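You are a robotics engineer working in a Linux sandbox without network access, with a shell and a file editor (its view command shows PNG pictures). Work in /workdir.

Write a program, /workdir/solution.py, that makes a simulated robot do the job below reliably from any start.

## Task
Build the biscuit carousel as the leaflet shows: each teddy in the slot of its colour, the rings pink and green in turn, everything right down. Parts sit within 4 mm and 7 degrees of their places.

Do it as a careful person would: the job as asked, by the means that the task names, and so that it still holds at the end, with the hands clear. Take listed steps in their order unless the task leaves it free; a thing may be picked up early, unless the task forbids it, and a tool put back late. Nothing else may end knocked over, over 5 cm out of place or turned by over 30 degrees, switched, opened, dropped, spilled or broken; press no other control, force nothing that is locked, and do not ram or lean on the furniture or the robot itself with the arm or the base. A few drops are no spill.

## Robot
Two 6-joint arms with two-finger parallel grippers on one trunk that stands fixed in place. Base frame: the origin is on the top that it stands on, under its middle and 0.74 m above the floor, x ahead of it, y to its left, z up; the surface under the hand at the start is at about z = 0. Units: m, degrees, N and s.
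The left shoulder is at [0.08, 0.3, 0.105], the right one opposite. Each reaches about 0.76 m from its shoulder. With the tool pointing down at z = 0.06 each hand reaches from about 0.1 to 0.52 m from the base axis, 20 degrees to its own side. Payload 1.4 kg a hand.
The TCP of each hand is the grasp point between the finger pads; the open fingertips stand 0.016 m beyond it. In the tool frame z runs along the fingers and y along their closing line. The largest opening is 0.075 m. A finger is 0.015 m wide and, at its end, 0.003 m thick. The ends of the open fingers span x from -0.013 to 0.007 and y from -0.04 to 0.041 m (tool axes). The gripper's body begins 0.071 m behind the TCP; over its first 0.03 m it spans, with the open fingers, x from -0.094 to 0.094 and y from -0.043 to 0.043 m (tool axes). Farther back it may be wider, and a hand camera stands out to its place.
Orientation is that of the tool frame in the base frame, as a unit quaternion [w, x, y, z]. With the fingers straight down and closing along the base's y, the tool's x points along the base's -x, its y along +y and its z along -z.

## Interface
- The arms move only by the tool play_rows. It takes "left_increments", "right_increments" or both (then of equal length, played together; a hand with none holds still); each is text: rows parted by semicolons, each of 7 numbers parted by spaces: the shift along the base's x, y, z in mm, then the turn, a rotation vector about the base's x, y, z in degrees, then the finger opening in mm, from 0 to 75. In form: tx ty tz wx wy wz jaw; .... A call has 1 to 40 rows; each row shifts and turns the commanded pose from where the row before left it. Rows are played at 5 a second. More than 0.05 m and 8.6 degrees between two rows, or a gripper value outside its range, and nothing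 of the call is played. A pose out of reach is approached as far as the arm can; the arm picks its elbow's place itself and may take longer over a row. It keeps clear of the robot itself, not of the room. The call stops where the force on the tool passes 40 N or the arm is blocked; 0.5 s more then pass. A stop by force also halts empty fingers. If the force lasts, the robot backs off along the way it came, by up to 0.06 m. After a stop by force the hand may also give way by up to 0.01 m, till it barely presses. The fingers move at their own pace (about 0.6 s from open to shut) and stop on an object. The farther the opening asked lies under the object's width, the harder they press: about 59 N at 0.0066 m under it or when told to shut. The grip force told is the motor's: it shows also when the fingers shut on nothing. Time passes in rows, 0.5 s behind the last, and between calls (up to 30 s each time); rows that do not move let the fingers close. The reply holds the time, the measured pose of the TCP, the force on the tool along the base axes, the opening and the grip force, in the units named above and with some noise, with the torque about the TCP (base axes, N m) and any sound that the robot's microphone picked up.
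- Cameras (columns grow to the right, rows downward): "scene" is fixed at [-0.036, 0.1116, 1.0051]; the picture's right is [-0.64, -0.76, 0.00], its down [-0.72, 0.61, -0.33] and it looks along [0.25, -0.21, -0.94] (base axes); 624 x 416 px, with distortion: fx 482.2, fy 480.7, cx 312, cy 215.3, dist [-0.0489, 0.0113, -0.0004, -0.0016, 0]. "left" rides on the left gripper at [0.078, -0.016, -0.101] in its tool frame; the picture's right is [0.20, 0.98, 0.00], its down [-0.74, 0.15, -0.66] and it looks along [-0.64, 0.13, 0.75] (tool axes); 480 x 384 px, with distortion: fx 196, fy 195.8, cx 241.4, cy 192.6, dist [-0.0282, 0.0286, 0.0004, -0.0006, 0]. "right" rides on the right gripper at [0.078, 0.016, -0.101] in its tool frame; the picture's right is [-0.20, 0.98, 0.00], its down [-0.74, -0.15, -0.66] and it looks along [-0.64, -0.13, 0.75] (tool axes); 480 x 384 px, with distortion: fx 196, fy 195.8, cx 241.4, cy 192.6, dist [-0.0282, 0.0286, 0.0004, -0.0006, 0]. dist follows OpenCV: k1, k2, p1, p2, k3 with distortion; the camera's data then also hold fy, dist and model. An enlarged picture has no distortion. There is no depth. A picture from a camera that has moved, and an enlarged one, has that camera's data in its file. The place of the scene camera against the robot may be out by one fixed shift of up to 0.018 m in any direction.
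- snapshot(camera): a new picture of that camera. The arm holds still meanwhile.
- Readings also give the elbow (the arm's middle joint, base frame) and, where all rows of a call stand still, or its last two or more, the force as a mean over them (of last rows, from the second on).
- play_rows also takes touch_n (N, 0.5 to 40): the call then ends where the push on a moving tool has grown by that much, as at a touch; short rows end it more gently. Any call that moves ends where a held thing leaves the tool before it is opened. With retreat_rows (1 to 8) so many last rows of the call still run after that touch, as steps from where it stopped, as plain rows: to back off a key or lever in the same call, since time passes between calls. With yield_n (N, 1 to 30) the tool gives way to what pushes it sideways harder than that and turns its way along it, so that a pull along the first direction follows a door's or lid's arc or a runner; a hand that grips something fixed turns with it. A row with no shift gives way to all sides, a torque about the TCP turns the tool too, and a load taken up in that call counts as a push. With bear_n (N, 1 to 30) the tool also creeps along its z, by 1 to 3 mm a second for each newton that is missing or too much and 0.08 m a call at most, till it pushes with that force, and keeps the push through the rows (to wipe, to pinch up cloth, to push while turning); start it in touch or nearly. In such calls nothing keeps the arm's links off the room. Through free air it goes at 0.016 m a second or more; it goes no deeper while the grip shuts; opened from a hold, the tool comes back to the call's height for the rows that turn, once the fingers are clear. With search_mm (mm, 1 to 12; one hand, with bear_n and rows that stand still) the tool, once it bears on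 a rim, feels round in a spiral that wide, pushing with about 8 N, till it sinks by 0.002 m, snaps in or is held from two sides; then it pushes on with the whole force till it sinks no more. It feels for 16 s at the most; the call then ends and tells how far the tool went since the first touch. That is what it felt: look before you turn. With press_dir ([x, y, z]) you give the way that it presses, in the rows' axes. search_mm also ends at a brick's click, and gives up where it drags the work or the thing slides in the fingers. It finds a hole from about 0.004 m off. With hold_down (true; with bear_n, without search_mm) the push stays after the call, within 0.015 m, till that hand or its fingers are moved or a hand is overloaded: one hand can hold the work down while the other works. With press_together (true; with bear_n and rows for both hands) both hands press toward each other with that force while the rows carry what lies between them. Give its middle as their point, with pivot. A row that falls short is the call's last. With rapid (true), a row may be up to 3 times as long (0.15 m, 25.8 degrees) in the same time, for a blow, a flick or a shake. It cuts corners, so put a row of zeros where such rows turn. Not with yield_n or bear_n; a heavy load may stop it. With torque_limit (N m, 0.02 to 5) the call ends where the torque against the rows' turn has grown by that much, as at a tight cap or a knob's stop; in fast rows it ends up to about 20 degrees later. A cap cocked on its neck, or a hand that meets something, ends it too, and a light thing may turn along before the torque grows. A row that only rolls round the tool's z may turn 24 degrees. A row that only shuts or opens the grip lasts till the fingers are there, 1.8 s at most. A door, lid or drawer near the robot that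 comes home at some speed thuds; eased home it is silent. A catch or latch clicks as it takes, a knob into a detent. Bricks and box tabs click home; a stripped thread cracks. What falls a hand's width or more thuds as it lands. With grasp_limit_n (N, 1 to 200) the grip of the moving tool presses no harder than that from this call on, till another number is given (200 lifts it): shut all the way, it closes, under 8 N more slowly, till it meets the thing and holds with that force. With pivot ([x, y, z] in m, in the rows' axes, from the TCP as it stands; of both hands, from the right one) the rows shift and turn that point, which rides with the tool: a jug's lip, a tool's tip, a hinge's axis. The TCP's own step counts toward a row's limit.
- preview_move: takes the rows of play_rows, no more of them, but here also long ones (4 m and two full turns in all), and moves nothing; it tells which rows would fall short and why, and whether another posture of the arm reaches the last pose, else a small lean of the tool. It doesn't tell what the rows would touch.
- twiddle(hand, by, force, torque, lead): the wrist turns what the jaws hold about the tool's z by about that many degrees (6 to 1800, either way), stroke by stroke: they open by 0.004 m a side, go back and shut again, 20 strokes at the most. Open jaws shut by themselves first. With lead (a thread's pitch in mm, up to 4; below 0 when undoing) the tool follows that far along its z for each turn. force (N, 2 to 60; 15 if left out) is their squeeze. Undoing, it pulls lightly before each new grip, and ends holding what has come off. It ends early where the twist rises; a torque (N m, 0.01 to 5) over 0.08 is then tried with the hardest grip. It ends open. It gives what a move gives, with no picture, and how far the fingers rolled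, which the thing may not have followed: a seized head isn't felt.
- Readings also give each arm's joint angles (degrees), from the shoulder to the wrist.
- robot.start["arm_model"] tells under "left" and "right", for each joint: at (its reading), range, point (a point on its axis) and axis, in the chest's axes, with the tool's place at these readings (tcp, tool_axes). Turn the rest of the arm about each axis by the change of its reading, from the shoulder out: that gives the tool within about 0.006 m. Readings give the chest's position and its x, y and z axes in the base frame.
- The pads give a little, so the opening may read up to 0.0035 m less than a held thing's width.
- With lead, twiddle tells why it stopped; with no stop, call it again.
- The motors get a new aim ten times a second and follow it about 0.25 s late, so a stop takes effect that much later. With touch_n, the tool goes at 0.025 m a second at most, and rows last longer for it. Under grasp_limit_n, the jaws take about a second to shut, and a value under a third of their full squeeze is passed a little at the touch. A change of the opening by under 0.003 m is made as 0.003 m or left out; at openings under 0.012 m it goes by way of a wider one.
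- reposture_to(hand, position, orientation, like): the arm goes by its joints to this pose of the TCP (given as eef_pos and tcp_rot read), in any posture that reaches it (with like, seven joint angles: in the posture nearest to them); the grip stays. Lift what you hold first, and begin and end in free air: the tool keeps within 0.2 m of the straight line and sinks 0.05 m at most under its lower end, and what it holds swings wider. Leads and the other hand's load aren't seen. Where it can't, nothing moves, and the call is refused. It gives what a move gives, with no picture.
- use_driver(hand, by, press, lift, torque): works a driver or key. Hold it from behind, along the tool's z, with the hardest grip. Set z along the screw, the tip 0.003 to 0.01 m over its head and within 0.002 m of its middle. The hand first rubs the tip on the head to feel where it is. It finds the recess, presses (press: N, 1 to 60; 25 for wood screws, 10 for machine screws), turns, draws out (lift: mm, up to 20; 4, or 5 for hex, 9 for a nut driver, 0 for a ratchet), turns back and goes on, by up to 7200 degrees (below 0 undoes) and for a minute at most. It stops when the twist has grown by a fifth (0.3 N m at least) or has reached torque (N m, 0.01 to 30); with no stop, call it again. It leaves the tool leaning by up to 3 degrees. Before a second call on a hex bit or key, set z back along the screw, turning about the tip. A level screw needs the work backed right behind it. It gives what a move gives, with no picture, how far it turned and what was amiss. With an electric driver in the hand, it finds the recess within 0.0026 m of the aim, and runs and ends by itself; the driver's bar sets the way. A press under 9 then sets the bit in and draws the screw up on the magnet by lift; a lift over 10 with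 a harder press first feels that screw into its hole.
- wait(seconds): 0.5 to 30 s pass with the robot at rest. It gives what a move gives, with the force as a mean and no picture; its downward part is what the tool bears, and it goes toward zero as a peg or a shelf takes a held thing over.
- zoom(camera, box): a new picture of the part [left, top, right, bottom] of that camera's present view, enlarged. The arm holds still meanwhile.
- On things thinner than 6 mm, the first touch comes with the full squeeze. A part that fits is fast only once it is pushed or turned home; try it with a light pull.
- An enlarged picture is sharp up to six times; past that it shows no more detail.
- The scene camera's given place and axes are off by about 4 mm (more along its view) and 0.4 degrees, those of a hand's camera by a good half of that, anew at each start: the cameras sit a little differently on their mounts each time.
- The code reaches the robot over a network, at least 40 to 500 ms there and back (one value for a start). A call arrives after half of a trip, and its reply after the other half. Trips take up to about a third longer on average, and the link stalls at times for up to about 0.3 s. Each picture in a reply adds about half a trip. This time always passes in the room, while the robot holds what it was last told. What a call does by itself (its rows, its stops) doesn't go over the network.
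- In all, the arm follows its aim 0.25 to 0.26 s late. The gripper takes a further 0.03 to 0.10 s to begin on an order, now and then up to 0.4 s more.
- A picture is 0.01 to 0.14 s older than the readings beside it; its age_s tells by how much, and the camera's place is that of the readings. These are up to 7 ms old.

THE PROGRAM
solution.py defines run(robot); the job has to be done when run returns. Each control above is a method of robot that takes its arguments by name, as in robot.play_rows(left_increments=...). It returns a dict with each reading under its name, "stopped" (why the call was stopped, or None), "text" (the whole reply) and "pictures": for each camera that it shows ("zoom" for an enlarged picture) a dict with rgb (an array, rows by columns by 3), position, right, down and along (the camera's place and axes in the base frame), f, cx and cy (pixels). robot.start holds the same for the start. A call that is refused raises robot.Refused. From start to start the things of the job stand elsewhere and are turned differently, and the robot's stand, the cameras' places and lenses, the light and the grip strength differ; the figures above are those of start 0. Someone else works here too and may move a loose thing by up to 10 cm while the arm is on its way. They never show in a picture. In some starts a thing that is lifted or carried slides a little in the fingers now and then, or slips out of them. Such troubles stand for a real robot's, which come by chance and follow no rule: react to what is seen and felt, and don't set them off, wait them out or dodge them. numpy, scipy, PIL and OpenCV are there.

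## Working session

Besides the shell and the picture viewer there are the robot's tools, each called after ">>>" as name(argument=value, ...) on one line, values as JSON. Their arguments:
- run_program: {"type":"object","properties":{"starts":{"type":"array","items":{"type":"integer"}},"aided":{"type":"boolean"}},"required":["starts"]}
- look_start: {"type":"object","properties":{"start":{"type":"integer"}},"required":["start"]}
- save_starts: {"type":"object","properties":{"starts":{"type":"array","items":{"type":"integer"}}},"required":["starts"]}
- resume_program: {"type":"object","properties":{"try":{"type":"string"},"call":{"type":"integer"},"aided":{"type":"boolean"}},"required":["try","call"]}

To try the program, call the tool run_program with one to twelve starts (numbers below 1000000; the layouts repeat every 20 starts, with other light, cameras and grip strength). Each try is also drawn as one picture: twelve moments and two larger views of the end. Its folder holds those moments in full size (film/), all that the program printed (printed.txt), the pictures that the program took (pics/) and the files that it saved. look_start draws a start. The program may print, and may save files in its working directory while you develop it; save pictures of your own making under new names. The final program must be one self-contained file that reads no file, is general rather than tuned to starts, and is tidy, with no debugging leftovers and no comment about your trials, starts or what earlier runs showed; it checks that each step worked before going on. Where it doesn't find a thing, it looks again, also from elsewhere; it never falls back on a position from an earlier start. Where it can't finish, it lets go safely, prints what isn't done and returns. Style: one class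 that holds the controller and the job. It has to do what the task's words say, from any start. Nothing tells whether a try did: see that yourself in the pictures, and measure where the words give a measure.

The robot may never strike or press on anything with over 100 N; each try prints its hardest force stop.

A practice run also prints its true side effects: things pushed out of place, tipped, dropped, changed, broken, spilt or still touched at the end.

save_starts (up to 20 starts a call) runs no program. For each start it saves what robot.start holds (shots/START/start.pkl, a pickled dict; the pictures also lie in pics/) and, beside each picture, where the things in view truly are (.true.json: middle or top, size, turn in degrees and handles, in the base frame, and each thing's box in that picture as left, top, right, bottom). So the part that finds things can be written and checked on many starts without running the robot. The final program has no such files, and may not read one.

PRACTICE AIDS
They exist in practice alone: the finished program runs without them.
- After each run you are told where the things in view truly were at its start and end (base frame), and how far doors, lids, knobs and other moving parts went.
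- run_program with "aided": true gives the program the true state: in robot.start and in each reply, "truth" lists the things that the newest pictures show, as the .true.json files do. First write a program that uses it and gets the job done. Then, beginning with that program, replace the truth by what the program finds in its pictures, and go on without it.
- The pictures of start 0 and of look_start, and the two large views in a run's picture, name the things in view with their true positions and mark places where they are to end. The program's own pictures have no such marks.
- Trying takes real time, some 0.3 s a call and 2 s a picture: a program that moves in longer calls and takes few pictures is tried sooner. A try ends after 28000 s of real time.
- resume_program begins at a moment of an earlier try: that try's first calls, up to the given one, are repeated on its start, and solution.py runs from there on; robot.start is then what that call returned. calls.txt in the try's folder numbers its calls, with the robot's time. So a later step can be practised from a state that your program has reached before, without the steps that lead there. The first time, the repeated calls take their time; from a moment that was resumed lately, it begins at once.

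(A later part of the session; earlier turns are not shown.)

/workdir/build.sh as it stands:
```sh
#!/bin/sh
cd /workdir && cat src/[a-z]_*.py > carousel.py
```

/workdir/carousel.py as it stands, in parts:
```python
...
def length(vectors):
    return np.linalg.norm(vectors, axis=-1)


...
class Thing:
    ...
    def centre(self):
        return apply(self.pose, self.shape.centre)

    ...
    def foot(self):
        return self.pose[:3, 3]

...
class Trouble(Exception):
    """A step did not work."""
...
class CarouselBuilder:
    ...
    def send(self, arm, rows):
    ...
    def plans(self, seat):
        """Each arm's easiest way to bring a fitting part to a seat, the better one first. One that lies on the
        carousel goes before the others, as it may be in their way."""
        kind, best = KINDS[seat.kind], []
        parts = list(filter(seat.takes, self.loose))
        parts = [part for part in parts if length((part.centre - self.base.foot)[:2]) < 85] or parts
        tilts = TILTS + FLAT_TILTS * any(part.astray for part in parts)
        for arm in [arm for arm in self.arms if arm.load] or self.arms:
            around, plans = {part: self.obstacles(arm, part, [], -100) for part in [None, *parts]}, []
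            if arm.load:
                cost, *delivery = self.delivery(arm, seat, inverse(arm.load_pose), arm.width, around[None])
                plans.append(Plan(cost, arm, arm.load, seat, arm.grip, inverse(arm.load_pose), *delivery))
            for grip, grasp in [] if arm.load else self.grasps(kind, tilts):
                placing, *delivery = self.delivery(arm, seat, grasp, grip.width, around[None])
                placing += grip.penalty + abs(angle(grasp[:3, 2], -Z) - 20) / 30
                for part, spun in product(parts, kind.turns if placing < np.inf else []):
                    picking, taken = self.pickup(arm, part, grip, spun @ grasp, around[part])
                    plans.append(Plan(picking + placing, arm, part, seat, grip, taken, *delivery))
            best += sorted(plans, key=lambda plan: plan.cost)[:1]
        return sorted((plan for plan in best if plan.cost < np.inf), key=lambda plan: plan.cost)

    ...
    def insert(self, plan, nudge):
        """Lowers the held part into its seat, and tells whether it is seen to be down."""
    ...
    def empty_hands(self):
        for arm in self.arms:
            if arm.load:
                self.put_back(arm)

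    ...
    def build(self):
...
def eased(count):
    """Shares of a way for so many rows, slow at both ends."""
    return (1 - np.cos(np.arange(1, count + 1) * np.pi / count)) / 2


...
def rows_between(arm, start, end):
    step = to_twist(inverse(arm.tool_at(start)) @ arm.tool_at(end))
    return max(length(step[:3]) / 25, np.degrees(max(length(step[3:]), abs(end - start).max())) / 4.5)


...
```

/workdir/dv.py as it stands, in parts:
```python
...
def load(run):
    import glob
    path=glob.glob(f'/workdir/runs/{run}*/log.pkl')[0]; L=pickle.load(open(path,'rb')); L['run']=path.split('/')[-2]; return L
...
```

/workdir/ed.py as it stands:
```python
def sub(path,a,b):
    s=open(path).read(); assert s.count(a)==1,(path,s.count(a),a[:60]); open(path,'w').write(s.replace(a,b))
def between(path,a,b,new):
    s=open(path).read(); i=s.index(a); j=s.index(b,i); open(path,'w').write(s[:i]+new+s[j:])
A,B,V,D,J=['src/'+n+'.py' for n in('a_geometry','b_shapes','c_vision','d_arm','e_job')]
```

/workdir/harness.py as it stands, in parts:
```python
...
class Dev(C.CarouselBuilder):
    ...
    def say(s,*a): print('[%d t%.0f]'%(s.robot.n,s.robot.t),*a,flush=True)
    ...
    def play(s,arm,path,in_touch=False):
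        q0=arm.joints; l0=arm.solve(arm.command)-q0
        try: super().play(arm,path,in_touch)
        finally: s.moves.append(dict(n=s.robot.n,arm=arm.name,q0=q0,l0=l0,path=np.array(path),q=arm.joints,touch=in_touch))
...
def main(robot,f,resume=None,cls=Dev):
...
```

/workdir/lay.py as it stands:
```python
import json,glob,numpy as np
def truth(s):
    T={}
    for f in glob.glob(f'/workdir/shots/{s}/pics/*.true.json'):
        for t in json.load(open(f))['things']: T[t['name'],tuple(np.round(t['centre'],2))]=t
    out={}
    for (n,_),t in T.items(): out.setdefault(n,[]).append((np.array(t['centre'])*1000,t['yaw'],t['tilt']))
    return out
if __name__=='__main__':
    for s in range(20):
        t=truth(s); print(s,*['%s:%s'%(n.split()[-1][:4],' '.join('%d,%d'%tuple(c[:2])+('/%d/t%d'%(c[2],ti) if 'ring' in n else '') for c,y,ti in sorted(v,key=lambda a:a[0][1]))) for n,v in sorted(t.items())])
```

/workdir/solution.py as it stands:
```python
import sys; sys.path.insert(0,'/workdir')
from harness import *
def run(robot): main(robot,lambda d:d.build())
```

```bash
cd /workdir; sed -n '/^def base_shape/,/^def /p' src/b_shapes.py | head -30; grep -l "STOPPED" runs/*/dev.txt | head -40; grep -n -B4 -A3 "STOPPED.*\(left the\|slip\|lost\|no longer\)" runs/04[0-3]*/dev.txt runs/03*/dev.txt | cut -c1-220 | grep -v "held width" | head -c 6000
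```

```text
def base_shape(_):
    pieces = [loft(circle(32), [(100, 0), (100, 5), (84, 5), (84, DECK - 2.4), (0, DECK - 2.4)], 'plain'),
              loft(circle(64), [(83, DECK - 2.4), (83, DECK - 1.6), (81.4, DECK), (0, DECK)], 'white'),
              loft(circle(12), [(4, DECK), (4, DOWEL_TOP - 4), (2, DOWEL_TOP), (0, DOWEL_TOP)], 'biscuit')]
    corners = np.repeat([(1, 1), (-1, 1), (-1, -1), (1, -1)], 4, 0) * (4.6, 13.6)
    arcs = circle(12)[[(3 * side + k) % 12 for side in range(4) for k in range(4)]]
    frame = np.array([np.c_[corners + radius * arcs + (SLOT_RADIUS, 0), np.zeros(16)] for radius in (4.95, 2.85)])
    for k, colour in enumerate(SLOT_COLOURS):
        dot = moved(shift(74), loft(circle(16), [(5.2, 0), (0, 0)], colour))
        pieces += moved(turn(Z, 90 * k) @ shift(z=DECK + 0.1), skin(frame, colour), *dot)
    return Shape(pieces, [drum(100, 0, 12), drum(84, 0, DECK), drum(4, DECK, DOWEL_TOP)])


def ring_shape(colour):
runs/030_start3/dev.txt
runs/031_start0/dev.txt
runs/031_start1/dev.txt
runs/031_start2/dev.txt
runs/031_start3/dev.txt
runs/031_start5/dev.txt
runs/031_start6/dev.txt
runs/031_start7/dev.txt
runs/031_start8/dev.txt
runs/032_start6/dev.txt
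runs/034_start10/dev.txt
runs/034_start5/dev.txt
runs/035_start0/dev.txt
runs/035_start14/dev.txt
runs/035_start6/dev.txt
runs/035_start7/dev.txt
runs/042_start17/dev.txt
runs/043_start22/dev.txt
runs/043_start27/dev.txt
runs/043_start31/dev.txt
runs/043_start53/dev.txt
runs/042_start17/dev.txt-355-[613 t1129]    above [-0.8 -0.3 16.2]
runs/042_start17/dev.txt-356-     g[ 0.3  0.3 -2.2] miss [ 0.1 -0.5 -0.1] Fz 1.3 sq 4.0
runs/042_start17/dev.txt-357-     T[-0.1  0.4 -6.9] miss [-0.6  1.5  1.4] Fz 0.6 sq 3.5
runs/042_start17/dev.txt-358-     T[ 0.6 -1.4 -5.9] miss [ 0.4 -0.9 -1.3] Fz 2.0 sq 4.3
runs/042_start17/dev.txt:359:   STOPPED stopped in row 2 (right hand): the held thing left the tool; the commanded pose is now the measured one
runs/042_start17/dev.txt-360-Trying again: the right arm stopped: stopped in row 2 (right hand): the held thing left the tool; the commanded pose is now the measured one.
runs/042_start17/dev.txt-361-[617 t1136] RECOVER [('left', 'None', 0.1, 75.0), ('right', 'pale meringue', 3.5, 22.0)]
runs/042_start17/dev.txt-362-[620 t1144] PLAN pale meringue right cost 21 tilt 24 width 22 short 0 posts 3
--
runs/043_start22/dev.txt-383-[636 t1159]  locate v241 meringue like 1.00 [ 242.8 -430.5   17.2] moved [ 0.4 -0.  -0.2 -0.1 -0.1 -0. ] TRUE [ 243. -431.   17.] yaw -89.0 tilt 0
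runs/043_start22/dev.txt-385-[654 t1185]  sight v242 meringue 0.90/108 0.90/296; 0.87/105 0.89/295; part [-0.2  0.3  0.2 -0.7  0.1  0.3] base [ 0.4 -0.6 -1.4  0.1  0.1 -0.7] TRUE [ 317. -215.  154.] yaw -66.0 tilt 0
runs/043_start22/dev.txt-386-[654 t1185]    above [ 1.4 -0.8 26.2]
runs/043_start22/dev.txt:387:   STOPPED stopped in row 4 (right hand): the held thing left the tool; the commanded pose is now the measured one
runs/043_start22/dev.txt-388-Trying again: the right arm stopped: stopped in row 4 (right hand): the held thing left the tool; the commanded pose is now the measured one.
runs/043_start22/dev.txt-389-[655 t1188] RECOVER [('left', 'None', 0.1, 75.1), ('right', 'pale meringue', 4.0, 22.1)]
runs/043_start22/dev.txt-390-[659 t1198] PLAN pale meringue right cost 33 tilt 24 width 22 short 0 posts 3
--
runs/043_start27/dev.txt-375-[642 t1103] PLAN pale meringue right cost 14 tilt 12 width 22 short 0 posts 3
runs/043_start27/dev.txt-376-[644 t1114]  locate v245 meringue like 0.95 [ 229.7 -358.8   17.8] moved [-0.2 -1.3 -0.7  0.  -0.   0. ] TRUE [ 230. -360.   17.] yaw -90.0 tilt 0
runs/043_start27/dev.txt-377-[646 t1117]  locate v246 meringue like 0.94 [ 229.5 -357.9   17.6] moved [-0.1  0.8 -0.2 -0.  -0.   0. ] TRUE [ 230. -360.   17.] yaw -90.0 tilt 0
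runs/043_start27/dev.txt-378-[649 t1120]  locate v247 meringue like 0.88 [ 229.1 -358.7   17.5] moved [-0.4 -0.8 -0.1 -0.  -0.   0. ] TRUE [ 230. -360.   17.] yaw -90.0 tilt 0
runs/043_start27/dev.txt:379:   STOPPED stopped in row 1 (right hand): the held thing left the tool; the commanded pose is now the measured one
runs/043_start27/dev.txt-381-[667 t1143]  sight v248 meringue 0.92/126 0.93/256; 0.88/123 0.93/254; part [-0.9  0.2  1.3  0.8 -0.5 -0.1] base [-2.   0.1 -0.8 -0.1  0.4 -0.2] TRUE [ 267. -178.  151.] yaw 0.0 tilt 1
runs/043_start27/dev.txt-382-[667 t1143]    above [ 3.4  1.1 22. ]
--
runs/043_start31/dev.txt-18-[94 t230]  locate v50 ring like 0.94 [193.   87.8   6.8] moved [ 1.5 -0.6  1.2  0.2  0.2 -0. ] TRUE [331.  73.  16.] yaw -90.0 tilt 0
runs/043_start31/dev.txt-19-[96 t234]  locate v51 ring like 0.96 [193.4  87.7   6.6] moved [ 0.3 -0.1 -0.2  0.  -0.   0. ] TRUE [331.  73.  16.] yaw -90.0 tilt 0
runs/043_start31/dev.txt-20-[99 t237]  locate v52 ring like 0.95 [193.7  89.    6.5] moved [ 0.3  1.4 -0.1 -0.1  0.1 -0. ] TRUE [331.  73.  16.] yaw -90.0 tilt 0
runs/043_start31/dev.txt:22:   STOPPED stopped in row 14 (right hand): the held thing left the tool; the commanded pose is now the measured one
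runs/043_start31/dev.txt-23-   SOUND heard: thud
runs/043_start31/dev.txt-24-Trying again: the right arm stopped: stopped in row 14 (right hand): the held thing left the tool; the commanded pose is now the measured one.
runs/043_start31/dev.txt-25-[104 t247] RECOVER [('left', 'None', 0.0, 75.0), ('right', 'pink ring', 0.0, 27.6)]
--
runs/043_start53/dev.txt-393-[655 t1443] PLAN pale meringue right cost 16 tilt 24 width 22 short 0 posts 3
runs/043_start53/dev.txt-394-[657 t1452]  locate v247 meringue like 0.98 [ 211.8 -376.4   15.7] moved [ 1.6  8.2  1.   0.  -0.1  0. ] TRUE [ 211. -372.   17.] yaw -87.0 tilt 0
runs/043_start53/dev.txt-395-[659 t1455]  locate v248 meringue like 0.99 [ 211.9 -375.7   16.4] moved [ 0.1  0.7  0.7  0.1 -0.1 -0. ] TRUE [ 211. -372.   17.] yaw -87.0 tilt 0
runs/043_start53/dev.txt-396-[662 t1459]  locate v249 meringue like 0.98 [ 211.7 -376.5   16.7] moved [-0.1 -0.8  0.2  0.1 -0.2  0. ] TRUE [ 211. -372.   17.] yaw -87.0 tilt 0
runs/043_start53/dev.txt:397:   STOPPED stopped in row 1 (right hand): the held thing left the tool; the commanded pose is now the measured one
runs/043_start53/dev.txt-399-[677 t1485]  sight v250 meringue 0.93/112 0.92/241; part [ 1.1 -0.7 -0.1  0.2 -0.4 -0.2] base [-3.2 -1.3 -2.3  0.1  0.2 -1. ] TRUE [ 355. -153.  153.] yaw -148.0 tilt 1
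runs/043_start53/dev.txt-400-[677 t1485]    above [ 4.1 -0.3 24.8]
--
runs/043_start53/dev.txt-413-[690 t1502] PLAN pale meringue right cost 19 tilt 24 width 22 short 0 posts 3
runs/043_start53/dev.txt-414-[693 t1514]  locate v258 meringue like 0.98 [ 208.6 -328.9   16.2] moved [ 1.9 -4.7 -2.  -0.1 -0.   0. ] TRUE [ 209. -323.   17.] yaw -87.0 tilt 0
runs/043_start53/dev.txt-415-[695 t1518]  locate v259 meringue like 0.94 [ 208.3 -327.8   17.3] moved [-0.4  1.   1.2 -0.1 -0.1  0. ] TRUE [ 209. -323.   17.] yaw -87.0 tilt 0
runs/043_start53/dev.txt-416-[698 t1522]  locate v260 meringue like 0.95 [ 208.2 -327.2   17.8] moved [-0.1  0.6  0.5 -0.1 -0.   0. ] TRUE [ 209. -323.   17.] yaw -87.0 tilt 0
runs/043_start53/dev.txt:417:   STOPPED stopped in row 1 (right hand): the held thing left the tool; the commanded pose is now the measured one
runs/043_start53/dev.txt-419-[713 t1545]  sight v261 meringue 0.96/147 0.90/300; part [-0.3 -0.7 -0.2  0.2 -0.4 -0.2] base [-0.7 -2.4 -0.7  0.2 -0.2 -1.9] TRUE [266. -63. 151.] yaw -43.0 tilt 2
runs/043_start53/dev.txt-420-[713 t1545]    above [-3.7  3.2 22.8]
--
runs/0
```

```bash
cd /workdir; cat runs/*/dev.txt | grep STOPPED | cut -c1-120 | sed 's/[0-9.]\+/N/g' | sort | uniq -c | sort -rn | head; cat src/d_arm.py | sed -n 1,180p | grep -n "def holds" -A8
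```

```text
     25    STOPPED stopped in row N (right hand): the held thing left the tool; the commanded pose is now the measured one
     25    STOPPED stopped in row N (left hand): the held thing left the tool; the commanded pose is now the measured one
150:    def holds(self):
151-        return self.squeeze > 0.8 and abs(self.width - self.grip.width) < 4 + self.grip.width / 20
152-
153-    def load_points(self):
154-        return apply(self.load_pose, self.load.shape.surface(8)) if self.load else None
155-
156-    def room_from_itself(self, tool):
157-        """How much nearer to its own upper arm the hand may come before the robot is apt to refuse."""
158-        shoulder, elbow = self.frames(self.solve(tool))[1:3, :3, 3]
```

```bash
cd /workdir; export OMP_NUM_THREADS=1 OPENBLAS_NUM_THREADS=1; PYTHONPATH=. python3 - <<'EOF'
from ed import *
sub(J,"length((part.centre - self.base.foot)[:2]) < 85]","length((part.centre - self.base.foot)[:2]) < 100]")
EOF
./build.sh
cat > drop_dev.py <<'EOF'
import sys; sys.path.insert(0,'/workdir')
from harness import *
import os
MENU=[('teddy','meringue'),('pole','heart'),('teddy','roof'),('pole','meringue'),('teddy','heart'),('pole','roof')]
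class Drop(Dev):
    def setup(s):
        for k in range(1000):
            try: os.mkdir('/tmp/dropk/%d'%k); break
            except FileExistsError: pass
        s.rng=np.random.default_rng(k); s.todo={kind:int(s.rng.integers(4 if kind in('teddy','pole','meringue') else 1)) for kind in MENU[k%6]}
        s.say('MENU',k,s.todo)
    def follow(s,arm,corners):
        kind=arm.load and arm.load.kind
        if kind in getattr(s,'todo',{}) and sum(bool(x.part) for x in s.seats if x.kind==kind)>=s.todo[kind]:
            del s.todo[kind]; path=[]
            for a,b in zip([arm.joints,*corners],corners): path+=[a+(b-a)*u for u in eased(int(rows_between(arm,a,b))+2)]
            u=s.rng.uniform(0.15,0.9); s.play(arm,path[:max(int(len(path)*u),2)],True)
            s.say('DROP',kind,'share %.2f'%u,arm.load.centre.round(),'base',s.base.foot.round())
            s.robot.play_rows(**{arm.name+'_increments':'0 0 0 0 0 0 %d'%min(arm.width+12,75)})
            s.send(arm,[(0,0,0,0,0,0,arm.opening)]); raise Trouble('forced drop')
        super().follow(arm,corners)
    def complete(s,seat):
        s.seat_t=time.time()
        try: super().complete(seat)
        except Trouble as t:
            s.say('FAILED',seat,t)
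            if seat.kind in('ring','roof'): raise
            with suppress(Trouble): s.empty_hands()
            s.lost=[]
    def go_and_look(s,*a):
        if time.time()-getattr(s,'seat_t',time.time())>1000: raise Trouble('time cap')
        return super().go_and_look(*a)
    def fill(s,seat):
        if time.time()-s.seat_t>1100: raise Trouble('time cap')
        super().fill(seat)
    def survey(s,seat):
        if time.time()-s.seat_t<1000: super().survey(seat)
    def plans(s,seat):
        r=super().plans(seat)
        if any(p.astray for p in s.loose): s.say('  plans',seat,[(p.arm.name,round(p.cost)) for p in r])
        return r
def go(d): d.setup(); d.build()
def run(robot): main(robot,go,cls=Drop)
EOF
mkdir -p /tmp/dropk; time python3 sim.py '[3]' 2>&1 | tail -c 900; cp drop_dev.py solution.py; rm -rf src_044; cp -r src src_044
```

```text
3 rR:13(45+8) rR:9(34) rL:11(24) rL:13(24) [pink ring there is no clear way for the right arm] tL:14(45) tR:12(35) tL:13(45) tL:12(45) pL:8(34) pL:7(34) pL:8(34) pL:7(34) rR:7(24) mR:15(24) mR:15(24) mR:14(24) mR:16(24) hL:10(45)  | sim 786s cpu 72s parks 4
real	1m12.406s
user	1m6.950s
sys	0m5.162s
```

```bash
cd /workdir; cat sim.py | head -70
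```

```text
"""kinematic dry run of planning and routes, no vision"""
import sys,pickle,time,traceback
from dv import *
from carousel import *
import lay
class Dry(CarouselBuilder):
    rows=0
    def play(s,arm,path,in_touch=False):
        s.rows+=len(path)+3
        for q in path: assert room_to_turn(q)>-1,('limit',np.degrees(q))
        arm.read(arm.tool_at(path[-1]))
    def set_fingers(s,arm,o,l=200): arm.opening=o; arm.width=o or s.p.grip.width; arm.squeeze=10; s.rows+=6
    def look(s,*a): s.rows+=3
    def locate(s,*a): pass
    def sight(s,seat,part,arm): s.rows+=6; return s.base.pose,1
    def pick(s,p): s.p=p; super().pick(p)
    def take_post(s,w,p): s.post=super().take_post(w,p); return s.post
    def put_back(s,arm): s.relays+='R'; super().put_back(arm)
    relays=''
    def park(s,arm): s.parks+=1; return super().park(arm)
def make(n,cls=Dry):
    start=pickle.load(open(f'shots/{n}/start.pkl','rb')); d=cls(type('R',(),dict(start=start))); t=lay.truth(n); rng=np.random.default_rng(n)
    c,yaw,_=t['carousel base'][0]; d.base=Thing('base','white',shift(*c[:2])@turn(Z,yaw+90)); P=[]
    srt=lambda k:sorted(t[k],key=lambda a:a[0][1])
    for (c,yaw,_),col in zip(srt('carousel teddy'),rng.permutation(SLOT_COLOURS)): P.append(Thing('teddy',str(col),shift(*c[:2],10)@turn(Z,yaw)))
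    for c,yaw,_ in srt('striped sugar pole'): P.append(Thing('pole','red',shift(*c[:2],8)))
    c=srt('striped sugar pole')[0][0]; P.append(Thing('heart','pink',shift(c[0],c[1]-52,10)@turn(Z,90)))
    c,yaw,_=srt('meringue')[-1]; F=shift(*c[:2],4)@turn(Z,yaw+90)
    P+=[Thing('meringue','pale',F@shift(y=-50*k)) for k in range(4)]+[Thing('roof','pink',F@shift(125,-75))]
    R=[c for c,_,_ in t['ring biscuit']]
    while len(R)<5:
        c=np.array([rng.uniform(130,300),d.base.foot[1]+rng.uniform(150,400),8])
        if min(length(c-r) for r in R)>70 and length(c[:2]-(60,300))>130: R.append(c)
    for c,col in zip(R,rng.permutation(['pink']*3+['green']*2)): P.append(Thing('ring',str(col),shift(*c[:2],c[2]-8)))
    d.loose=P; d.racks=[r for p in P for r in d.rack_under(p)]; d.parks=0; d.rise(); d.surveyed=True
    return d
def azt(T): z=T[:3,2]; return '%d/%d'%(heading(-T[:3,0]+z*(1,1,0)),angle(z,-Z))
if __name__=='__main__':
  for n in eval(sys.argv[1]):
    d=make(n); out=[]; t0=time.time()
    for step in d.steps:
        for seat in d.ordered(step):
            try:
                d.fill(seat); p=d.p; out.append('%s%s:%.0f(%d%s)%s'%(seat.kind[0],p.arm.name[0].upper(),p.cost,angle(p.grasp[:3,2],-Z),'+%d'%p.short if p.short else '','!' if d.post is None else ''))
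            except (Trouble,AssertionError) as e:
                out.append('[%s %s]'%(seat,e))
                for a in d.arms: a.load=None; a.read(a.tool_at(a.joints_for(d.tucked(a,0))))
                if not seat.part:
                    part=[p for p in d.loose if (p.kind,p.colour)==(seat.kind,seat.colour)][0]; d.loose.remove(part); seat.part=part; part.pose=d.base.pose@seat.pose
    print(n,*out,d.relays,'| sim %.0fs cpu %.0fs parks %d'%(d.rows/5,time.time()-t0,d.parks),flush=True)
```

>>> run_program(starts=[40,41,42,44,45,47,48,49,50,51,52,54], aided=true)

```text
start 40: the program ran to its end; ended at 1323 s after 697 calls; force stops 0; side effects: cr kiss3 is still touched; picture: runs/044_start40/film.png
truly, at the start (base frame, m): carousel base middle [0.342, -0.109, 0.065], turned -89.0 degrees; carousel teddy middle [0.351, 0.125, 0.042], turned -90.0 degrees; striped sugar pole middle [0.419, 0.248, 0.067], turned -90.0 degrees; meringue middle [0.22, -0.274, 0.017], turned -89.0 degrees; carousel teddy middle [0.351, 0.245, 0.042], turned -90.0 degrees; striped sugar pole middle [0.416, 0.203, 0.067], turned -90.0 degrees; meringue middle [0.221, -0.324, 0.017], turned -89.0 degrees; carousel teddy middle [0.351, 0.065, 0.042], turned -90.0 degrees; striped sugar pole middle [0.416, 0.155, 0.067], turned -90.0 degrees; meringue middle [0.222, -0.374, 0.017], turned -89.0 degrees; carousel teddy middle [0.351, 0.185, 0.042], turned -90.0 degrees; striped sugar pole middle [0.416, 0.107, 0.067], turned -90.0 degrees; ring biscuit middle [0.239, 0.288, 0.014], turned -178.0 degrees; ring biscuit middle [0.281, 0.155, 0.016], turned -90.0 degrees; ring biscuit middle [0.279, 0.061, 0.016], turned 14.0 degrees; ring biscuit middle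 [0.069, 0.151, 0.008], turned -159.0 degrees
truly, at the end (base frame, m): carousel base middle [0.342, -0.109, 0.065], turned -89.0 degrees; carousel teddy middle [0.284, -0.111, 0.047], turned -88.0 degrees; striped sugar pole middle [0.3, -0.152, 0.067], turned -121.0 degrees; meringue middle [0.22, -0.274, 0.017], turned -89.0 degrees; carousel teddy middle [0.344, -0.166, 0.047], turned 1.0 degrees; striped sugar pole middle [0.383, -0.066, 0.067], turned -121.0 degrees; meringue middle [0.221, -0.324, 0.017], turned -89.0 degrees; carousel teddy middle [0.399, -0.108, 0.047], turned -89.0 degrees; striped sugar pole middle [0.298, -0.068, 0.067], turned -126.0 degrees; meringue middle [0.222, -0.374, 0.017], turned -89.0 degrees; carousel teddy middle [0.34, -0.051, 0.047], turned 2.0 degrees; striped sugar pole middle [0.385, -0.15, 0.067], turned -84.0 degrees; meringue middle [0.386, -0.15, 0.154], turned -96.0 degrees; carousel roof middle [0.341, -0.108, 0.133], turned -89.0 degrees; heart topper middle [0.416, 0.061, 0.039], turned -89.0 degrees; carousel leaflet middle [0.564, -0.085, 0.133], turned -89.0 degrees
placed 14 retries 4 real 2134

start 41: the program ran to its end; ended at 1547 s after 827 calls; force stops 0; side effects: cr kiss3 is still touched; picture: runs/044_start41/film.png
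truly, at the start (base frame, m): carousel base middle [0.368, -0.104, 0.065], turned -92.0 degrees; carousel teddy middle [0.401, 0.125, 0.042], turned -90.0 degrees; striped sugar pole middle [0.466, 0.251, 0.067], turned -90.0 degrees; meringue middle [0.268, -0.263, 0.017], turned -94.0 degrees; carousel teddy middle [0.401, 0.245, 0.042], turned -90.0 degrees; striped sugar pole middle [0.466, 0.203, 0.067], turned -90.0 degrees; meringue middle [0.264, -0.313, 0.017], turned -94.0 degrees; carousel teddy middle [0.401, 0.065, 0.042], turned -90.0 degrees; striped sugar pole middle [0.466, 0.155, 0.067], turned -90.0 degrees; meringue middle [0.26, -0.363, 0.017], turned -94.0 degrees; carousel teddy middle [0.401, 0.185, 0.042], turned -90.0 degrees; striped sugar pole middle [0.466, 0.107, 0.067], turned -90.0 degrees; meringue middle [0.256, -0.413, 0.017], turned -94.0 degrees; ring biscuit middle [0.295, 0.272, 0.016], turned 142.0 degrees; ring biscuit middle [0.331, 0.155, 0.016], turned -90.0 degrees; ring biscuit middle [0.331, 0.073, 0.016], turned -90.0 degrees
truly, at the end (base frame, m): carousel base middle [0.367, -0.104, 0.065], turned -92.0 degrees; carousel teddy middle [0.309, -0.103, 0.047], turned -92.0 degrees; striped sugar pole middle [0.326, -0.061, 0.067], turned -136.0 degrees; carousel teddy middle [0.365, -0.162, 0.047], turned -2.0 degrees; striped sugar pole middle [0.41, -0.063, 0.067], turned -118.0 degrees; meringue middle [0.264, -0.313, 0.017], turned -94.0 degrees; carousel teddy middle [0.425, -0.106, 0.047], turned -92.0 degrees; striped sugar pole middle [0.408, -0.148, 0.067], turned -96.0 degrees; meringue middle [0.26, -0.363, 0.017], turned -94.0 degrees; carousel teddy middle [0.369, -0.046, 0.047], turned -2.0 degrees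; striped sugar pole middle [0.459, -0.037, 0.005], turned -120.0 degrees; meringue middle [0.41, -0.065, 0.151], turned 38.0 degrees; ring biscuit middle [0.366, -0.104, 0.1], turned 170.0 degrees; ring biscuit middle [0.366, -0.104, 0.052], turned -130.0 degrees; ring biscuit middle [0.367, -0.104, 0.068], turned -62.0 degrees; ring biscuit middle [0.366, -0.105, 0.084], turned -144.0 degrees
placed 13 retries 12 real 2622

start 42: the program ran to its end; ended at 1072 s after 590 calls; force stops 0; side effects: cr kiss3 is still touched; picture: runs/044_start42/film.png
truly, at the start (base frame, m): carousel base middle [0.352, -0.26, 0.065], turned -92.0 degrees; carousel teddy middle [0.401, -0.034, 0.042], turned -91.0 degrees; striped sugar pole middle [0.468, 0.091, 0.067], turned -91.0 degrees; meringue middle [0.243, -0.431, 0.017], turned -89.0 degrees; carousel teddy middle [0.403, 0.086, 0.042], turned -91.0 degrees; striped sugar pole middle [0.467, 0.043, 0.067], turned -91.0 degrees; meringue middle [0.244, -0.481, 0.017], turned -89.0 degrees; carousel teddy middle [0.401, -0.094, 0.042], turned -91.0 degrees; striped sugar pole middle [0.467, -0.005, 0.067], turned -91.0 degrees; meringue middle [0.245, -0.531, 0.017], turned -89.0 degrees; carousel teddy middle [0.402, 0.026, 0.042], turned -91.0 degrees; striped sugar pole middle [0.466, -0.053, 0.067], turned -91.0 degrees; meringue middle [0.246, -0.581, 0.017], turned -89.0 degrees; ring biscuit middle [0.342, 0.089, 0.016], turned -10.0 degrees; ring biscuit middle [0.332, -0.003, 0.016], turned -91.0 degrees; ring biscuit middle [0.311, -0.104, 0.016], turned -86.0 degrees
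truly, at the end (base frame, m): carousel base middle [0.352, -0.261, 0.065], turned -92.0 degrees; striped sugar pole middle [0.307, -0.302, 0.067], turned -158.0 degrees; meringue middle [0.243, -0.431, 0.017], turned -89.0 degrees; carousel teddy middle [0.349, -0.319, 0.047], turned -180.0 degrees; striped sugar pole middle [0.311, -0.217, 0.067], turned -125.0 degrees; meringue middle [0.244, -0.481, 0.017], turned -89.0 degrees; carousel teddy middle [0.41, -0.263, 0.047], turned -94.0 degrees; striped sugar pole middle [0.392, -0.304, 0.067], turned -149.0 degrees; meringue middle [0.245, -0.531, 0.017], turned -89.0 degrees; striped sugar pole middle [0.396, -0.22, 0.067], turned -94.0 degrees; meringue middle [0.398, -0.222, 0.154], turned -2.0 degrees; ring biscuit middle [0.352, -0.26, 0.1], turned 3.0 degrees; carousel roof middle [0.351, -0.261, 0.133], turned -93.0 degrees; heart topper middle [0.467, -0.101, 0.039], turned -91.0 degrees; carousel leaflet middle [0.615, -0.237, 0.133], turned -90.0 degrees; peg board middle [0.367, -0.004, 0.012], turned -91.0 degrees
placed 14 retries 2 real 1850

start 44: the program ran to its end; ended at 983 s after 563 calls; force stops 0; side effects: cr kiss3 is still touched; picture: runs/044_start44/film.png
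truly, at the start (base frame, m): carousel base middle [0.364, -0.054, 0.065], turned -89.0 degrees; carousel teddy middle [0.401, 0.175, 0.042], turned -90.0 degrees; striped sugar pole middle [0.466, 0.301, 0.067], turned -90.0 degrees; meringue middle [0.267, -0.217, 0.017], turned -87.0 degrees; carousel teddy middle [0.401, 0.295, 0.042], turned -90.0 degrees; striped sugar pole middle [0.466, 0.253, 0.067], turned -90.0 degrees; meringue middle [0.27, -0.267, 0.017], turned -87.0 degrees; carousel teddy middle [0.401, 0.115, 0.042], turned -90.0 degrees; striped sugar pole middle [0.466, 0.205, 0.067], turned -90.0 degrees; meringue middle [0.272, -0.317, 0.017], turned -87.0 degrees; carousel teddy middle [0.401, 0.235, 0.042], turned -90.0 degrees; striped sugar pole middle [0.466, 0.157, 0.067], turned -90.0 degrees; ring biscuit middle [0.315, 0.315, 0.016], turned 150.0 degrees; ring biscuit middle [0.331, 0.205, 0.016], turned -90.0 degrees; ring biscuit middle [0.331, 0.123, 0.016], turned -90.0 degrees; ring biscuit middle [0.275, 0.393, 0.008], turned 38.0 degrees
truly, at the end (base frame, m): carousel base middle [0.363, -0.054, 0.065], turned -89.0 degrees; carousel teddy middle [0.421, 0.205, 0.029], turned -9.0 degrees; striped sugar pole middle [0.406, -0.096, 0.067], turned -136.0 degrees; meringue middle [0.269, -0.217, 0.017], turned -87.0 degrees; carousel teddy middle [0.364, -0.111, 0.047], turned 180.0 degrees; striped sugar pole middle [0.405, -0.011, 0.067], turned -128.0 degrees; meringue middle [0.271, -0.267, 0.017], turned -87.0 degrees; carousel teddy middle [0.421, -0.053, 0.047], turned -89.0 degrees; striped sugar pole middle [0.321, -0.097, 0.067], turned -123.0 degrees; meringue middle [0.274, -0.317, 0.017], turned -87.0 degrees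; carousel teddy middle [0.363, 0.004, 0.047], turned 1.0 degrees; striped sugar pole middle [0.32, -0.012, 0.067], turned -115.0 degrees; meringue middle [0.407, -0.094, 0.156], turned -28.0 degrees; ring biscuit middle [0.362, -0.054, 0.068], turned 107.0 degrees; ring biscuit middle [0.363, -0.054, 0.052], turned -134.0 degrees; ring biscuit middle [0.363, -0.053, 0.1], turned -134.0 degrees
placed 13 retries 8 real 1739

start 45: the program ran to its end; ended at 1374 s after 658 calls; force stops 0; side effects: cr kiss0 is still touched; picture: runs/044_start45/film.png
truly, at the start (base frame, m): carousel base middle [0.352, 0.008, 0.065], turned -90.0 degrees; carousel teddy middle [0.401, 0.225, 0.042], turned -90.0 degrees; striped sugar pole middle [0.466, 0.351, 0.067], turned -90.0 degrees; meringue middle [0.275, -0.152, 0.017], turned -94.0 degrees; carousel teddy middle [0.401, 0.345, 0.042], turned -90.0 degrees; striped sugar pole middle [0.466, 0.303, 0.067], turned -90.0 degrees; meringue middle [0.271, -0.202, 0.017], turned -94.0 degrees; carousel teddy middle [0.401, 0.165, 0.042], turned -90.0 degrees; striped sugar pole middle [0.466, 0.255, 0.067], turned -90.0 degrees; meringue middle [0.267, -0.252, 0.017], turned -94.0 degrees; carousel teddy middle [0.401, 0.285, 0.042], turned -90.0 degrees; striped sugar pole middle [0.466, 0.207, 0.067], turned -90.0 degrees; meringue middle [0.263, -0.302, 0.017], turned -94.0 degrees; ring biscuit middle [0.331, 0.337, 0.016], turned -90.0 degrees; ring biscuit middle [0.331, 0.255, 0.016], turned -90.0 degrees; ring biscuit middle [0.331, 0.173, 0.016], turned -90.0 degrees
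truly, at the end (base frame, m): carousel base middle [0.351, 0.007, 0.065], turned -90.0 degrees; carousel teddy middle [0.293, 0.008, 0.047], turned 89.0 degrees; striped sugar pole middle [0.308, 0.049, 0.067], turned -145.0 degrees; meringue middle [0.397, 0.05, 0.152], turned -124.0 degrees; carousel teddy middle [0.351, -0.051, 0.047], turned 180.0 degrees; striped sugar pole middle [0.388, 0.066, 0.032], turned 167.0 degrees; meringue middle [0.271, -0.202, 0.017], turned -94.0 degrees; carousel teddy middle [0.409, 0.007, 0.047], turned -88.0 degrees; striped sugar pole middle [0.394, 0.049, 0.067], turned -137.0 degrees; meringue middle [0.267, -0.252, 0.017], turned -94.0 degrees; carousel teddy middle [0.351, 0.065, 0.047], turned 0.0 degrees; striped sugar pole middle [0.308, -0.036, 0.067], turned -125.0 degrees; meringue middle [0.263, -0.302, 0.017], turned -94.0 degrees; ring biscuit middle [0.35, 0.007, 0.068], turned -135.0 degrees; ring biscuit middle [0.351, 0.006, 0.052], turned -135.0 degrees; ring biscuit middle [0.35, 0.007, 0.1], turned -135.0 degrees
placed 14 retries 6 real 2228

start 47: the program ran to its end; ended at 1592 s after 670 calls; force stops 0; side effects: cr kiss3 is still touched; picture: runs/044_start47/film.png
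truly, at the start (base frame, m): carousel base middle [0.307, -0.137, 0.065], turned -90.0 degrees; carousel teddy middle [0.351, 0.075, 0.042], turned -90.0 degrees; striped sugar pole middle [0.416, 0.201, 0.067], turned -90.0 degrees; meringue middle [0.23, -0.31, 0.017], turned -90.0 degrees; carousel teddy middle [0.351, 0.195, 0.042], turned -90.0 degrees; striped sugar pole middle [0.416, 0.153, 0.067], turned -90.0 degrees; meringue middle [0.23, -0.36, 0.017], turned -90.0 degrees; carousel teddy middle [0.351, 0.015, 0.042], turned -90.0 degrees; striped sugar pole middle [0.416, 0.105, 0.067], turned -90.0 degrees; carousel teddy middle [0.351, 0.135, 0.042], turned -90.0 degrees; striped sugar pole middle [0.416, 0.057, 0.067], turned -90.0 degrees; ring biscuit middle [0.349, 0.301, 0.008], turned 128.0 degrees; ring biscuit middle [0.281, 0.105, 0.016], turned -90.0 degrees; ring biscuit middle [0.281, 0.023, 0.016], turned -90.0 degrees; ring biscuit middle [0.136, 0.179, 0.008], turned -121.0 degrees; ring biscuit middle [0.183, 0.044, 0.015], turned 175.0 degrees
truly, at the end (base frame, m): carousel base middle [0.306, -0.136, 0.065], turned -90.0 degrees; carousel teddy middle [0.248, -0.136, 0.047], turned -91.0 degrees; striped sugar pole middle [0.348, -0.093, 0.067], turned -138.0 degrees; meringue middle [0.23, -0.31, 0.017], turned -90.0 degrees; carousel teddy middle [0.306, -0.193, 0.047], turned 0.0 degrees; striped sugar pole middle [0.263, -0.179, 0.067], turned -124.0 degrees; meringue middle [0.23, -0.36, 0.017], turned -90.0 degrees; carousel teddy middle [0.364, -0.136, 0.047], turned -91.0 degrees; striped sugar pole middle [0.349, -0.178, 0.067], turned -104.0 degrees; meringue middle [0.23, -0.41, 0.017], turned -90.0 degrees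; carousel teddy middle [0.306, -0.078, 0.047], turned -1.0 degrees; striped sugar pole middle [0.414, -0.043, 0.009], turned -71.0 degrees; meringue middle [0.352, -0.182, 0.152], turned -45.0 degrees; ring biscuit middle [0.305, -0.135, 0.036], turned 128.0 degrees; carousel roof middle [0.307, -0.136, 0.133], turned 0.0 degrees; heart topper middle [0.415, 0.01, 0.039], turned -90.0 degrees
placed 13 retries 10 real 2495

start 48: the program ran to its end; ended at 1173 s after 651 calls; force stops 0; side effects: cr kiss1 is still touched; picture: runs/044_start48/film.png
truly, at the start (base frame, m): carousel base middle [0.349, 0.044, 0.065], turned -89.0 degrees; carousel teddy middle [0.353, 0.275, 0.042], turned -88.0 degrees; striped sugar pole middle [0.414, 0.403, 0.067], turned -88.0 degrees; meringue middle [0.223, -0.109, 0.017], turned -90.0 degrees; carousel teddy middle [0.35, 0.395, 0.042], turned -88.0 degrees; striped sugar pole middle [0.416, 0.355, 0.067], turned -88.0 degrees; meringue middle [0.223, -0.159, 0.017], turned -90.0 degrees; carousel teddy middle [0.355, 0.215, 0.042], turned -88.0 degrees; striped sugar pole middle [0.417, 0.307, 0.067], turned -88.0 degrees; meringue middle [0.223, -0.209, 0.017], turned -90.0 degrees; carousel teddy middle [0.351, 0.335, 0.042], turned -88.0 degrees; striped sugar pole middle [0.422, 0.256, 0.067], turned -89.0 degrees; meringue middle [0.223, -0.259, 0.017], turned -90.0 degrees; ring biscuit middle [0.28, 0.385, 0.016], turned -88.0 degrees; ring biscuit middle [0.282, 0.303, 0.016], turned -88.0 degrees; ring biscuit middle [0.273, 0.197, 0.016], turned 20.0 degrees
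truly, at the end (base frame, m): carousel base middle [0.348, 0.044, 0.065], turned -89.0 degrees; carousel teddy middle [0.29, 0.042, 0.047], turned -89.0 degrees; striped sugar pole middle [0.305, 0.085, 0.067], turned -149.0 degrees; meringue middle [0.367, 0.009, 0.125], turned 67.0 degrees; carousel teddy middle [0.348, -0.015, 0.047], turned -179.0 degrees; striped sugar pole middle [0.306, 0.0, 0.067], turned -147.0 degrees; meringue middle [0.393, 0.004, 0.15], turned -75.0 degrees; carousel teddy middle [0.406, 0.044, 0.047], turned -88.0 degrees; striped sugar pole middle [0.389, 0.087, 0.067], turned -128.0 degrees; meringue middle [0.223, -0.209, 0.017], turned -90.0 degrees; carousel teddy middle [0.346, 0.102, 0.047], turned -179.0 degrees; striped sugar pole middle [0.391, 0.002, 0.067], turned -124.0 degrees; meringue middle [0.223, -0.259, 0.017], turned -90.0 degrees; ring biscuit middle [0.347, 0.043, 0.068], turned -132.0 degrees; ring biscuit middle [0.347, 0.043, 0.084], turned -132.0 degrees; carousel roof middle [0.348, 0.043, 0.133], turned -89.0 degrees
placed 14 retries 8 real 2005

start 49: the program ran to its end; ended at 1830 s after 1001 calls; force stops 0; side effects: cr kiss3 is still touched; picture: runs/044_start49/film.png
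truly, at the start (base frame, m): carousel base middle [0.283, -0.158, 0.065], turned -84.0 degrees; carousel teddy middle [0.351, 0.075, 0.042], turned -90.0 degrees; striped sugar pole middle [0.416, 0.201, 0.067], turned -90.0 degrees; carousel teddy middle [0.351, 0.195, 0.042], turned -90.0 degrees; striped sugar pole middle [0.416, 0.153, 0.067], turned -90.0 degrees; meringue middle [0.219, -0.382, 0.017], turned -87.0 degrees; carousel teddy middle [0.351, 0.015, 0.042], turned -90.0 degrees; striped sugar pole middle [0.416, 0.105, 0.067], turned -90.0 degrees; meringue middle [0.222, -0.432, 0.017], turned -87.0 degrees; carousel teddy middle [0.351, 0.135, 0.042], turned -90.0 degrees; striped sugar pole middle [0.416, 0.057, 0.067], turned -90.0 degrees; meringue middle [0.224, -0.482, 0.017], turned -87.0 degrees; ring biscuit middle [0.281, 0.187, 0.016], turned -90.0 degrees; ring biscuit middle [0.281, 0.105, 0.016], turned -90.0 degrees; ring biscuit middle [0.281, 0.023, 0.016], turned -90.0 degrees; ring biscuit middle [0.201, 0.142, 0.016], turned 29.0 degrees
truly, at the end (base frame, m): carousel base middle [0.28, -0.158, 0.065], turned -85.0 degrees; carousel teddy middle [0.223, -0.163, 0.047], turned -85.0 degrees; striped sugar pole middle [0.319, -0.112, 0.067], turned -131.0 degrees; meringue middle [0.216, -0.333, 0.017], turned -87.0 degrees; carousel teddy middle [0.285, -0.216, 0.047], turned -173.0 degrees; striped sugar pole middle [0.235, -0.119, 0.067], turned -133.0 degrees; meringue middle [0.218, -0.383, 0.017], turned -87.0 degrees; striped sugar pole middle [0.242, -0.204, 0.067], turned -96.0 degrees; meringue middle [0.221, -0.433, 0.017], turned -87.0 degrees; carousel teddy middle [0.275, -0.034, 0.012], turned -164.0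 degrees; striped sugar pole middle [0.326, -0.196, 0.067], turned -73.0 degrees; meringue middle [0.331, -0.196, 0.154], turned -34.0 degrees; carousel roof middle [0.28, -0.157, 0.133], turned 5.0 degrees; heart topper middle [0.419, 0.008, 0.039], turned -90.0 degrees; carousel leaflet middle [0.572, -0.146, 0.133], turned -92.0 degrees; lined tin middle [0.307, -0.404, 0.005], turned -87.0 degrees
placed 13 retries 10 real 3102

start 50: the program ran to its end; ended at 1186 s after 641 calls; force stops 0; side effects: cr kiss3 is still touched; picture: runs/044_start50/film.png
truly, at the start (base frame, m): carousel base middle [0.38, -0.056, 0.065], turned -89.0 degrees; carousel teddy middle [0.401, 0.175, 0.042], turned -90.0 degrees; striped sugar pole middle [0.466, 0.301, 0.067], turned -90.0 degrees; meringue middle [0.243, -0.22, 0.017], turned -88.0 degrees; carousel teddy middle [0.401, 0.295, 0.042], turned -90.0 degrees; striped sugar pole middle [0.466, 0.253, 0.067], turned -90.0 degrees; meringue middle [0.244, -0.27, 0.017], turned -88.0 degrees; carousel teddy middle [0.401, 0.115, 0.042], turned -90.0 degrees; striped sugar pole middle [0.466, 0.205, 0.067], turned -90.0 degrees; meringue middle [0.246, -0.32, 0.017], turned -88.0 degrees; carousel teddy middle [0.401, 0.235, 0.042], turned -90.0 degrees; striped sugar pole middle [0.466, 0.157, 0.067], turned -90.0 degrees; ring biscuit middle [0.332, 0.389, 0.008], turned 47.0 degrees; ring biscuit middle [0.331, 0.205, 0.016], turned -90.0 degrees; ring biscuit middle [0.331, 0.123, 0.016], turned -90.0 degrees; ring biscuit middle [0.268, 0.246, 0.016], turned -90.0 degrees
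truly, at the end (base frame, m): carousel base middle [0.379, -0.056, 0.065], turned -89.0 degrees; carousel teddy middle [0.321, -0.057, 0.047], turned 91.0 degrees; striped sugar pole middle [0.422, -0.098, 0.067], turned -137.0 degrees; meringue middle [0.243, -0.22, 0.017], turned -88.0 degrees; carousel teddy middle [0.38, -0.114, 0.047], turned 1.0 degrees; striped sugar pole middle [0.337, -0.099, 0.067], turned -123.0 degrees; meringue middle [0.244, -0.27, 0.017], turned -88.0 degrees; carousel teddy middle [0.437, -0.054, 0.047], turned -88.0 degrees; striped sugar pole middle [0.421, -0.013, 0.067], turned -123.0 degrees; meringue middle [0.246, -0.32, 0.017], turned -88.0 degrees; carousel teddy middle [0.378, 0.003, 0.047], turned 1.0 degrees; striped sugar pole middle [0.336, -0.014, 0.067], turned -111.0 degrees; meringue middle [0.423, -0.098, 0.154], turned -12.0 degrees; ring biscuit middle [0.38, -0.057, 0.068], turned 3.0 degrees; ring biscuit middle [0.379, -0.057, 0.052], turned -134.0 degrees; ring biscuit middle [0.378, -0.055, 0.036], turned -132.0 degrees
placed 14 retries 1 real 1944

start 51: the program ran to its end; ended at 1056 s after 562 calls; force stops 0; side effects: cr kiss3 is still touched; picture: runs/044_start51/film.png
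truly, at the start (base frame, m): carousel base middle [0.33, -0.104, 0.065], turned -96.0 degrees; carousel teddy middle [0.401, 0.125, 0.042], turned -90.0 degrees; striped sugar pole middle [0.466, 0.251, 0.067], turned -90.0 degrees; carousel teddy middle [0.401, 0.245, 0.042], turned -90.0 degrees; striped sugar pole middle [0.466, 0.203, 0.067], turned -90.0 degrees; carousel teddy middle [0.401, 0.065, 0.042], turned -90.0 degrees; striped sugar pole middle [0.466, 0.155, 0.067], turned -90.0 degrees; meringue middle [0.278, -0.375, 0.017], turned -90.0 degrees; carousel teddy middle [0.401, 0.185, 0.042], turned -90.0 degrees; striped sugar pole middle [0.466, 0.107, 0.067], turned -90.0 degrees; meringue middle [0.278, -0.425, 0.017], turned -90.0 degrees; ring biscuit middle [0.331, 0.237, 0.016], turned -90.0 degrees; ring biscuit middle [0.331, 0.155, 0.016], turned -90.0 degrees; ring biscuit middle [0.331, 0.073, 0.016], turned -90.0 degrees; ring biscuit middle [0.243, 0.203, 0.016], turned -35.0 degrees; ring biscuit middle [0.193, 0.088, 0.008], turned -139.0 degrees
truly, at the end (base frame, m): carousel base middle [0.329, -0.104, 0.065], turned -96.0 degrees; carousel teddy middle [0.273, -0.098, 0.047], turned -96.0 degrees; striped sugar pole middle [0.375, -0.067, 0.067], turned -132.0 degrees; meringue middle [0.278, -0.275, 0.017], turned -90.0 degrees; carousel teddy middle [0.323, -0.162, 0.047], turned -7.0 degrees; striped sugar pole middle [0.366, -0.151, 0.067], turned -148.0 degrees; meringue middle [0.278, -0.325, 0.017], turned -90.0 degrees; carousel teddy middle [0.387, -0.11, 0.047], turned -96.0 degrees; striped sugar pole middle [0.291, -0.057, 0.067], turned -131.0 degrees; meringue middle [0.278, -0.375, 0.017], turned -90.0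 degrees; carousel teddy middle [0.335, -0.047, 0.047], turned -7.0 degrees; striped sugar pole middle [0.281, -0.142, 0.067], turned -114.0 degrees; meringue middle [0.377, -0.066, 0.153], turned 24.0 degrees; ring biscuit middle [0.329, -0.103, 0.1], turned -140.0 degrees; ring biscuit middle [0.329, -0.103, 0.084], turned -141.0 degrees; ring biscuit middle [0.329, -0.104, 0.068], turned -66.0 degrees
placed 14 retries 1 real 1813

start 52: the program ran to its end; ended at 1332 s after 648 calls; force stops 0; side effects: cr kiss2 is still touched; picture: runs/044_start52/film.png
truly, at the start (base frame, m): carousel base middle [0.318, -0.112, 0.065], turned -91.0 degrees; carousel teddy middle [0.351, 0.125, 0.042], turned -90.0 degrees; striped sugar pole middle [0.416, 0.251, 0.067], turned -90.0 degrees; meringue middle [0.191, -0.278, 0.017], turned -88.0 degrees; carousel teddy middle [0.351, 0.245, 0.042], turned -90.0 degrees; striped sugar pole middle [0.416, 0.203, 0.067], turned -90.0 degrees; meringue middle [0.192, -0.327, 0.017], turned -88.0 degrees; carousel teddy middle [0.351, 0.065, 0.042], turned -90.0 degrees; striped sugar pole middle [0.416, 0.155, 0.067], turned -90.0 degrees; carousel teddy middle [0.351, 0.185, 0.042], turned -90.0 degrees; striped sugar pole middle [0.416, 0.107, 0.067], turned -90.0 degrees; meringue middle [0.195, -0.427, 0.017], turned -88.0 degrees; ring biscuit middle [0.24, 0.247, 0.016], turned 58.0 degrees; ring biscuit middle [0.281, 0.155, 0.016], turned -90.0 degrees; ring biscuit middle [0.281, 0.073, 0.016], turned -90.0 degrees; ring biscuit middle [0.154, 0.189, 0.008], turned 120.0 degrees
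truly, at the end (base frame, m): carousel base middle [0.317, -0.112, 0.065], turned -91.0 degrees; carousel teddy middle [0.259, -0.111, 0.047], turned -91.0 degrees; striped sugar pole middle [0.36, -0.071, 0.067], turned -125.0 degrees; meringue middle [0.191, -0.278, 0.017], turned -88.0 degrees; carousel teddy middle [0.317, -0.17, 0.047], turned -1.0 degrees; striped sugar pole middle [0.359, -0.155, 0.067], turned -137.0 degrees; carousel teddy middle [0.379, -0.114, 0.047], turned -91.0 degrees; striped sugar pole middle [0.276, -0.069, 0.067], turned -132.0 degrees; meringue middle [0.362, -0.07, 0.151], turned 21.0 degrees; carousel teddy middle [0.319, -0.054, 0.047], turned -1.0 degrees; striped sugar pole middle [0.274, -0.154, 0.067], turned -103.0 degrees; meringue middle [0.195, -0.427, 0.017], turned -88.0 degrees; carousel roof middle [0.318, -0.112, 0.133], turned 0.0 degrees; heart topper middle [0.417, 0.058, 0.039], turned -90.0 degrees; carousel leaflet middle [0.577, -0.094, 0.133], turned -90.0 degrees; peg board middle [0.316, 0.155, 0.012], turned -90.0 degrees
placed 14 retries 1 real 2280

start 54: the program ran to its end; ended at 1541 s after 667 calls; force stops 0; side effects: cr kiss3 is still touched; picture: runs/044_start54/film.png
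truly, at the start (base frame, m): carousel base middle [0.35, -0.05, 0.065], turned -85.0 degrees; carousel teddy middle [0.401, 0.175, 0.042], turned -90.0 degrees; striped sugar pole middle [0.466, 0.301, 0.067], turned -90.0 degrees; meringue middle [0.266, -0.222, 0.017], turned -92.0 degrees; carousel teddy middle [0.401, 0.295, 0.042], turned -90.0 degrees; striped sugar pole middle [0.466, 0.253, 0.067], turned -90.0 degrees; meringue middle [0.264, -0.272, 0.017], turned -92.0 degrees; carousel teddy middle [0.401, 0.115, 0.042], turned -90.0 degrees; striped sugar pole middle [0.466, 0.205, 0.067], turned -90.0 degrees; meringue middle [0.262, -0.322, 0.017], turned -92.0 degrees; carousel teddy middle [0.401, 0.235, 0.042], turned -90.0 degrees; striped sugar pole middle [0.466, 0.157, 0.067], turned -90.0 degrees; ring biscuit middle [0.283, 0.328, 0.016], turned 112.0 degrees; ring biscuit middle [0.331, 0.205, 0.016], turned -90.0 degrees; ring biscuit middle [0.331, 0.123, 0.016], turned -90.0 degrees; ring biscuit middle [0.241, 0.247, 0.016], turned -55.0 degrees
truly, at the end (base frame, m): carousel base middle [0.35, -0.051, 0.065], turned -85.0 degrees; carousel teddy middle [0.292, -0.056, 0.047], turned -86.0 degrees; striped sugar pole middle [0.395, -0.09, 0.067], turned -138.0 degrees; meringue middle [0.265, -0.222, 0.017], turned -93.0 degrees; carousel teddy middle [0.354, -0.108, 0.047], turned -176.0 degrees; striped sugar pole middle [0.389, -0.005, 0.067], turned -114.0 degrees; meringue middle [0.229, -0.354, 0.013], turned 77.0 degrees; carousel teddy middle [0.408, -0.046, 0.047], turned -86.0 degrees; striped sugar pole middle [0.131, 0.064, 0.005], turned 133.0 degrees; meringue middle [0.266, -0.329, 0.017], turned -79.0 degrees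; carousel teddy middle [0.346, 0.007, 0.047], turned -176.0 degrees; striped sugar pole middle [0.311, -0.097, 0.067], turned -119.0 degrees; meringue middle [0.396, -0.089, 0.15], turned -14.0 degrees; ring biscuit middle [0.35, -0.05, 0.1], turned 57.0 degrees; ring biscuit middle [0.35, -0.051, 0.052], turned -143.0 degrees; ring biscuit middle [0.35, -0.05, 0.068], turned -148.0 degrees
placed 13 retries 10 real 2436
```

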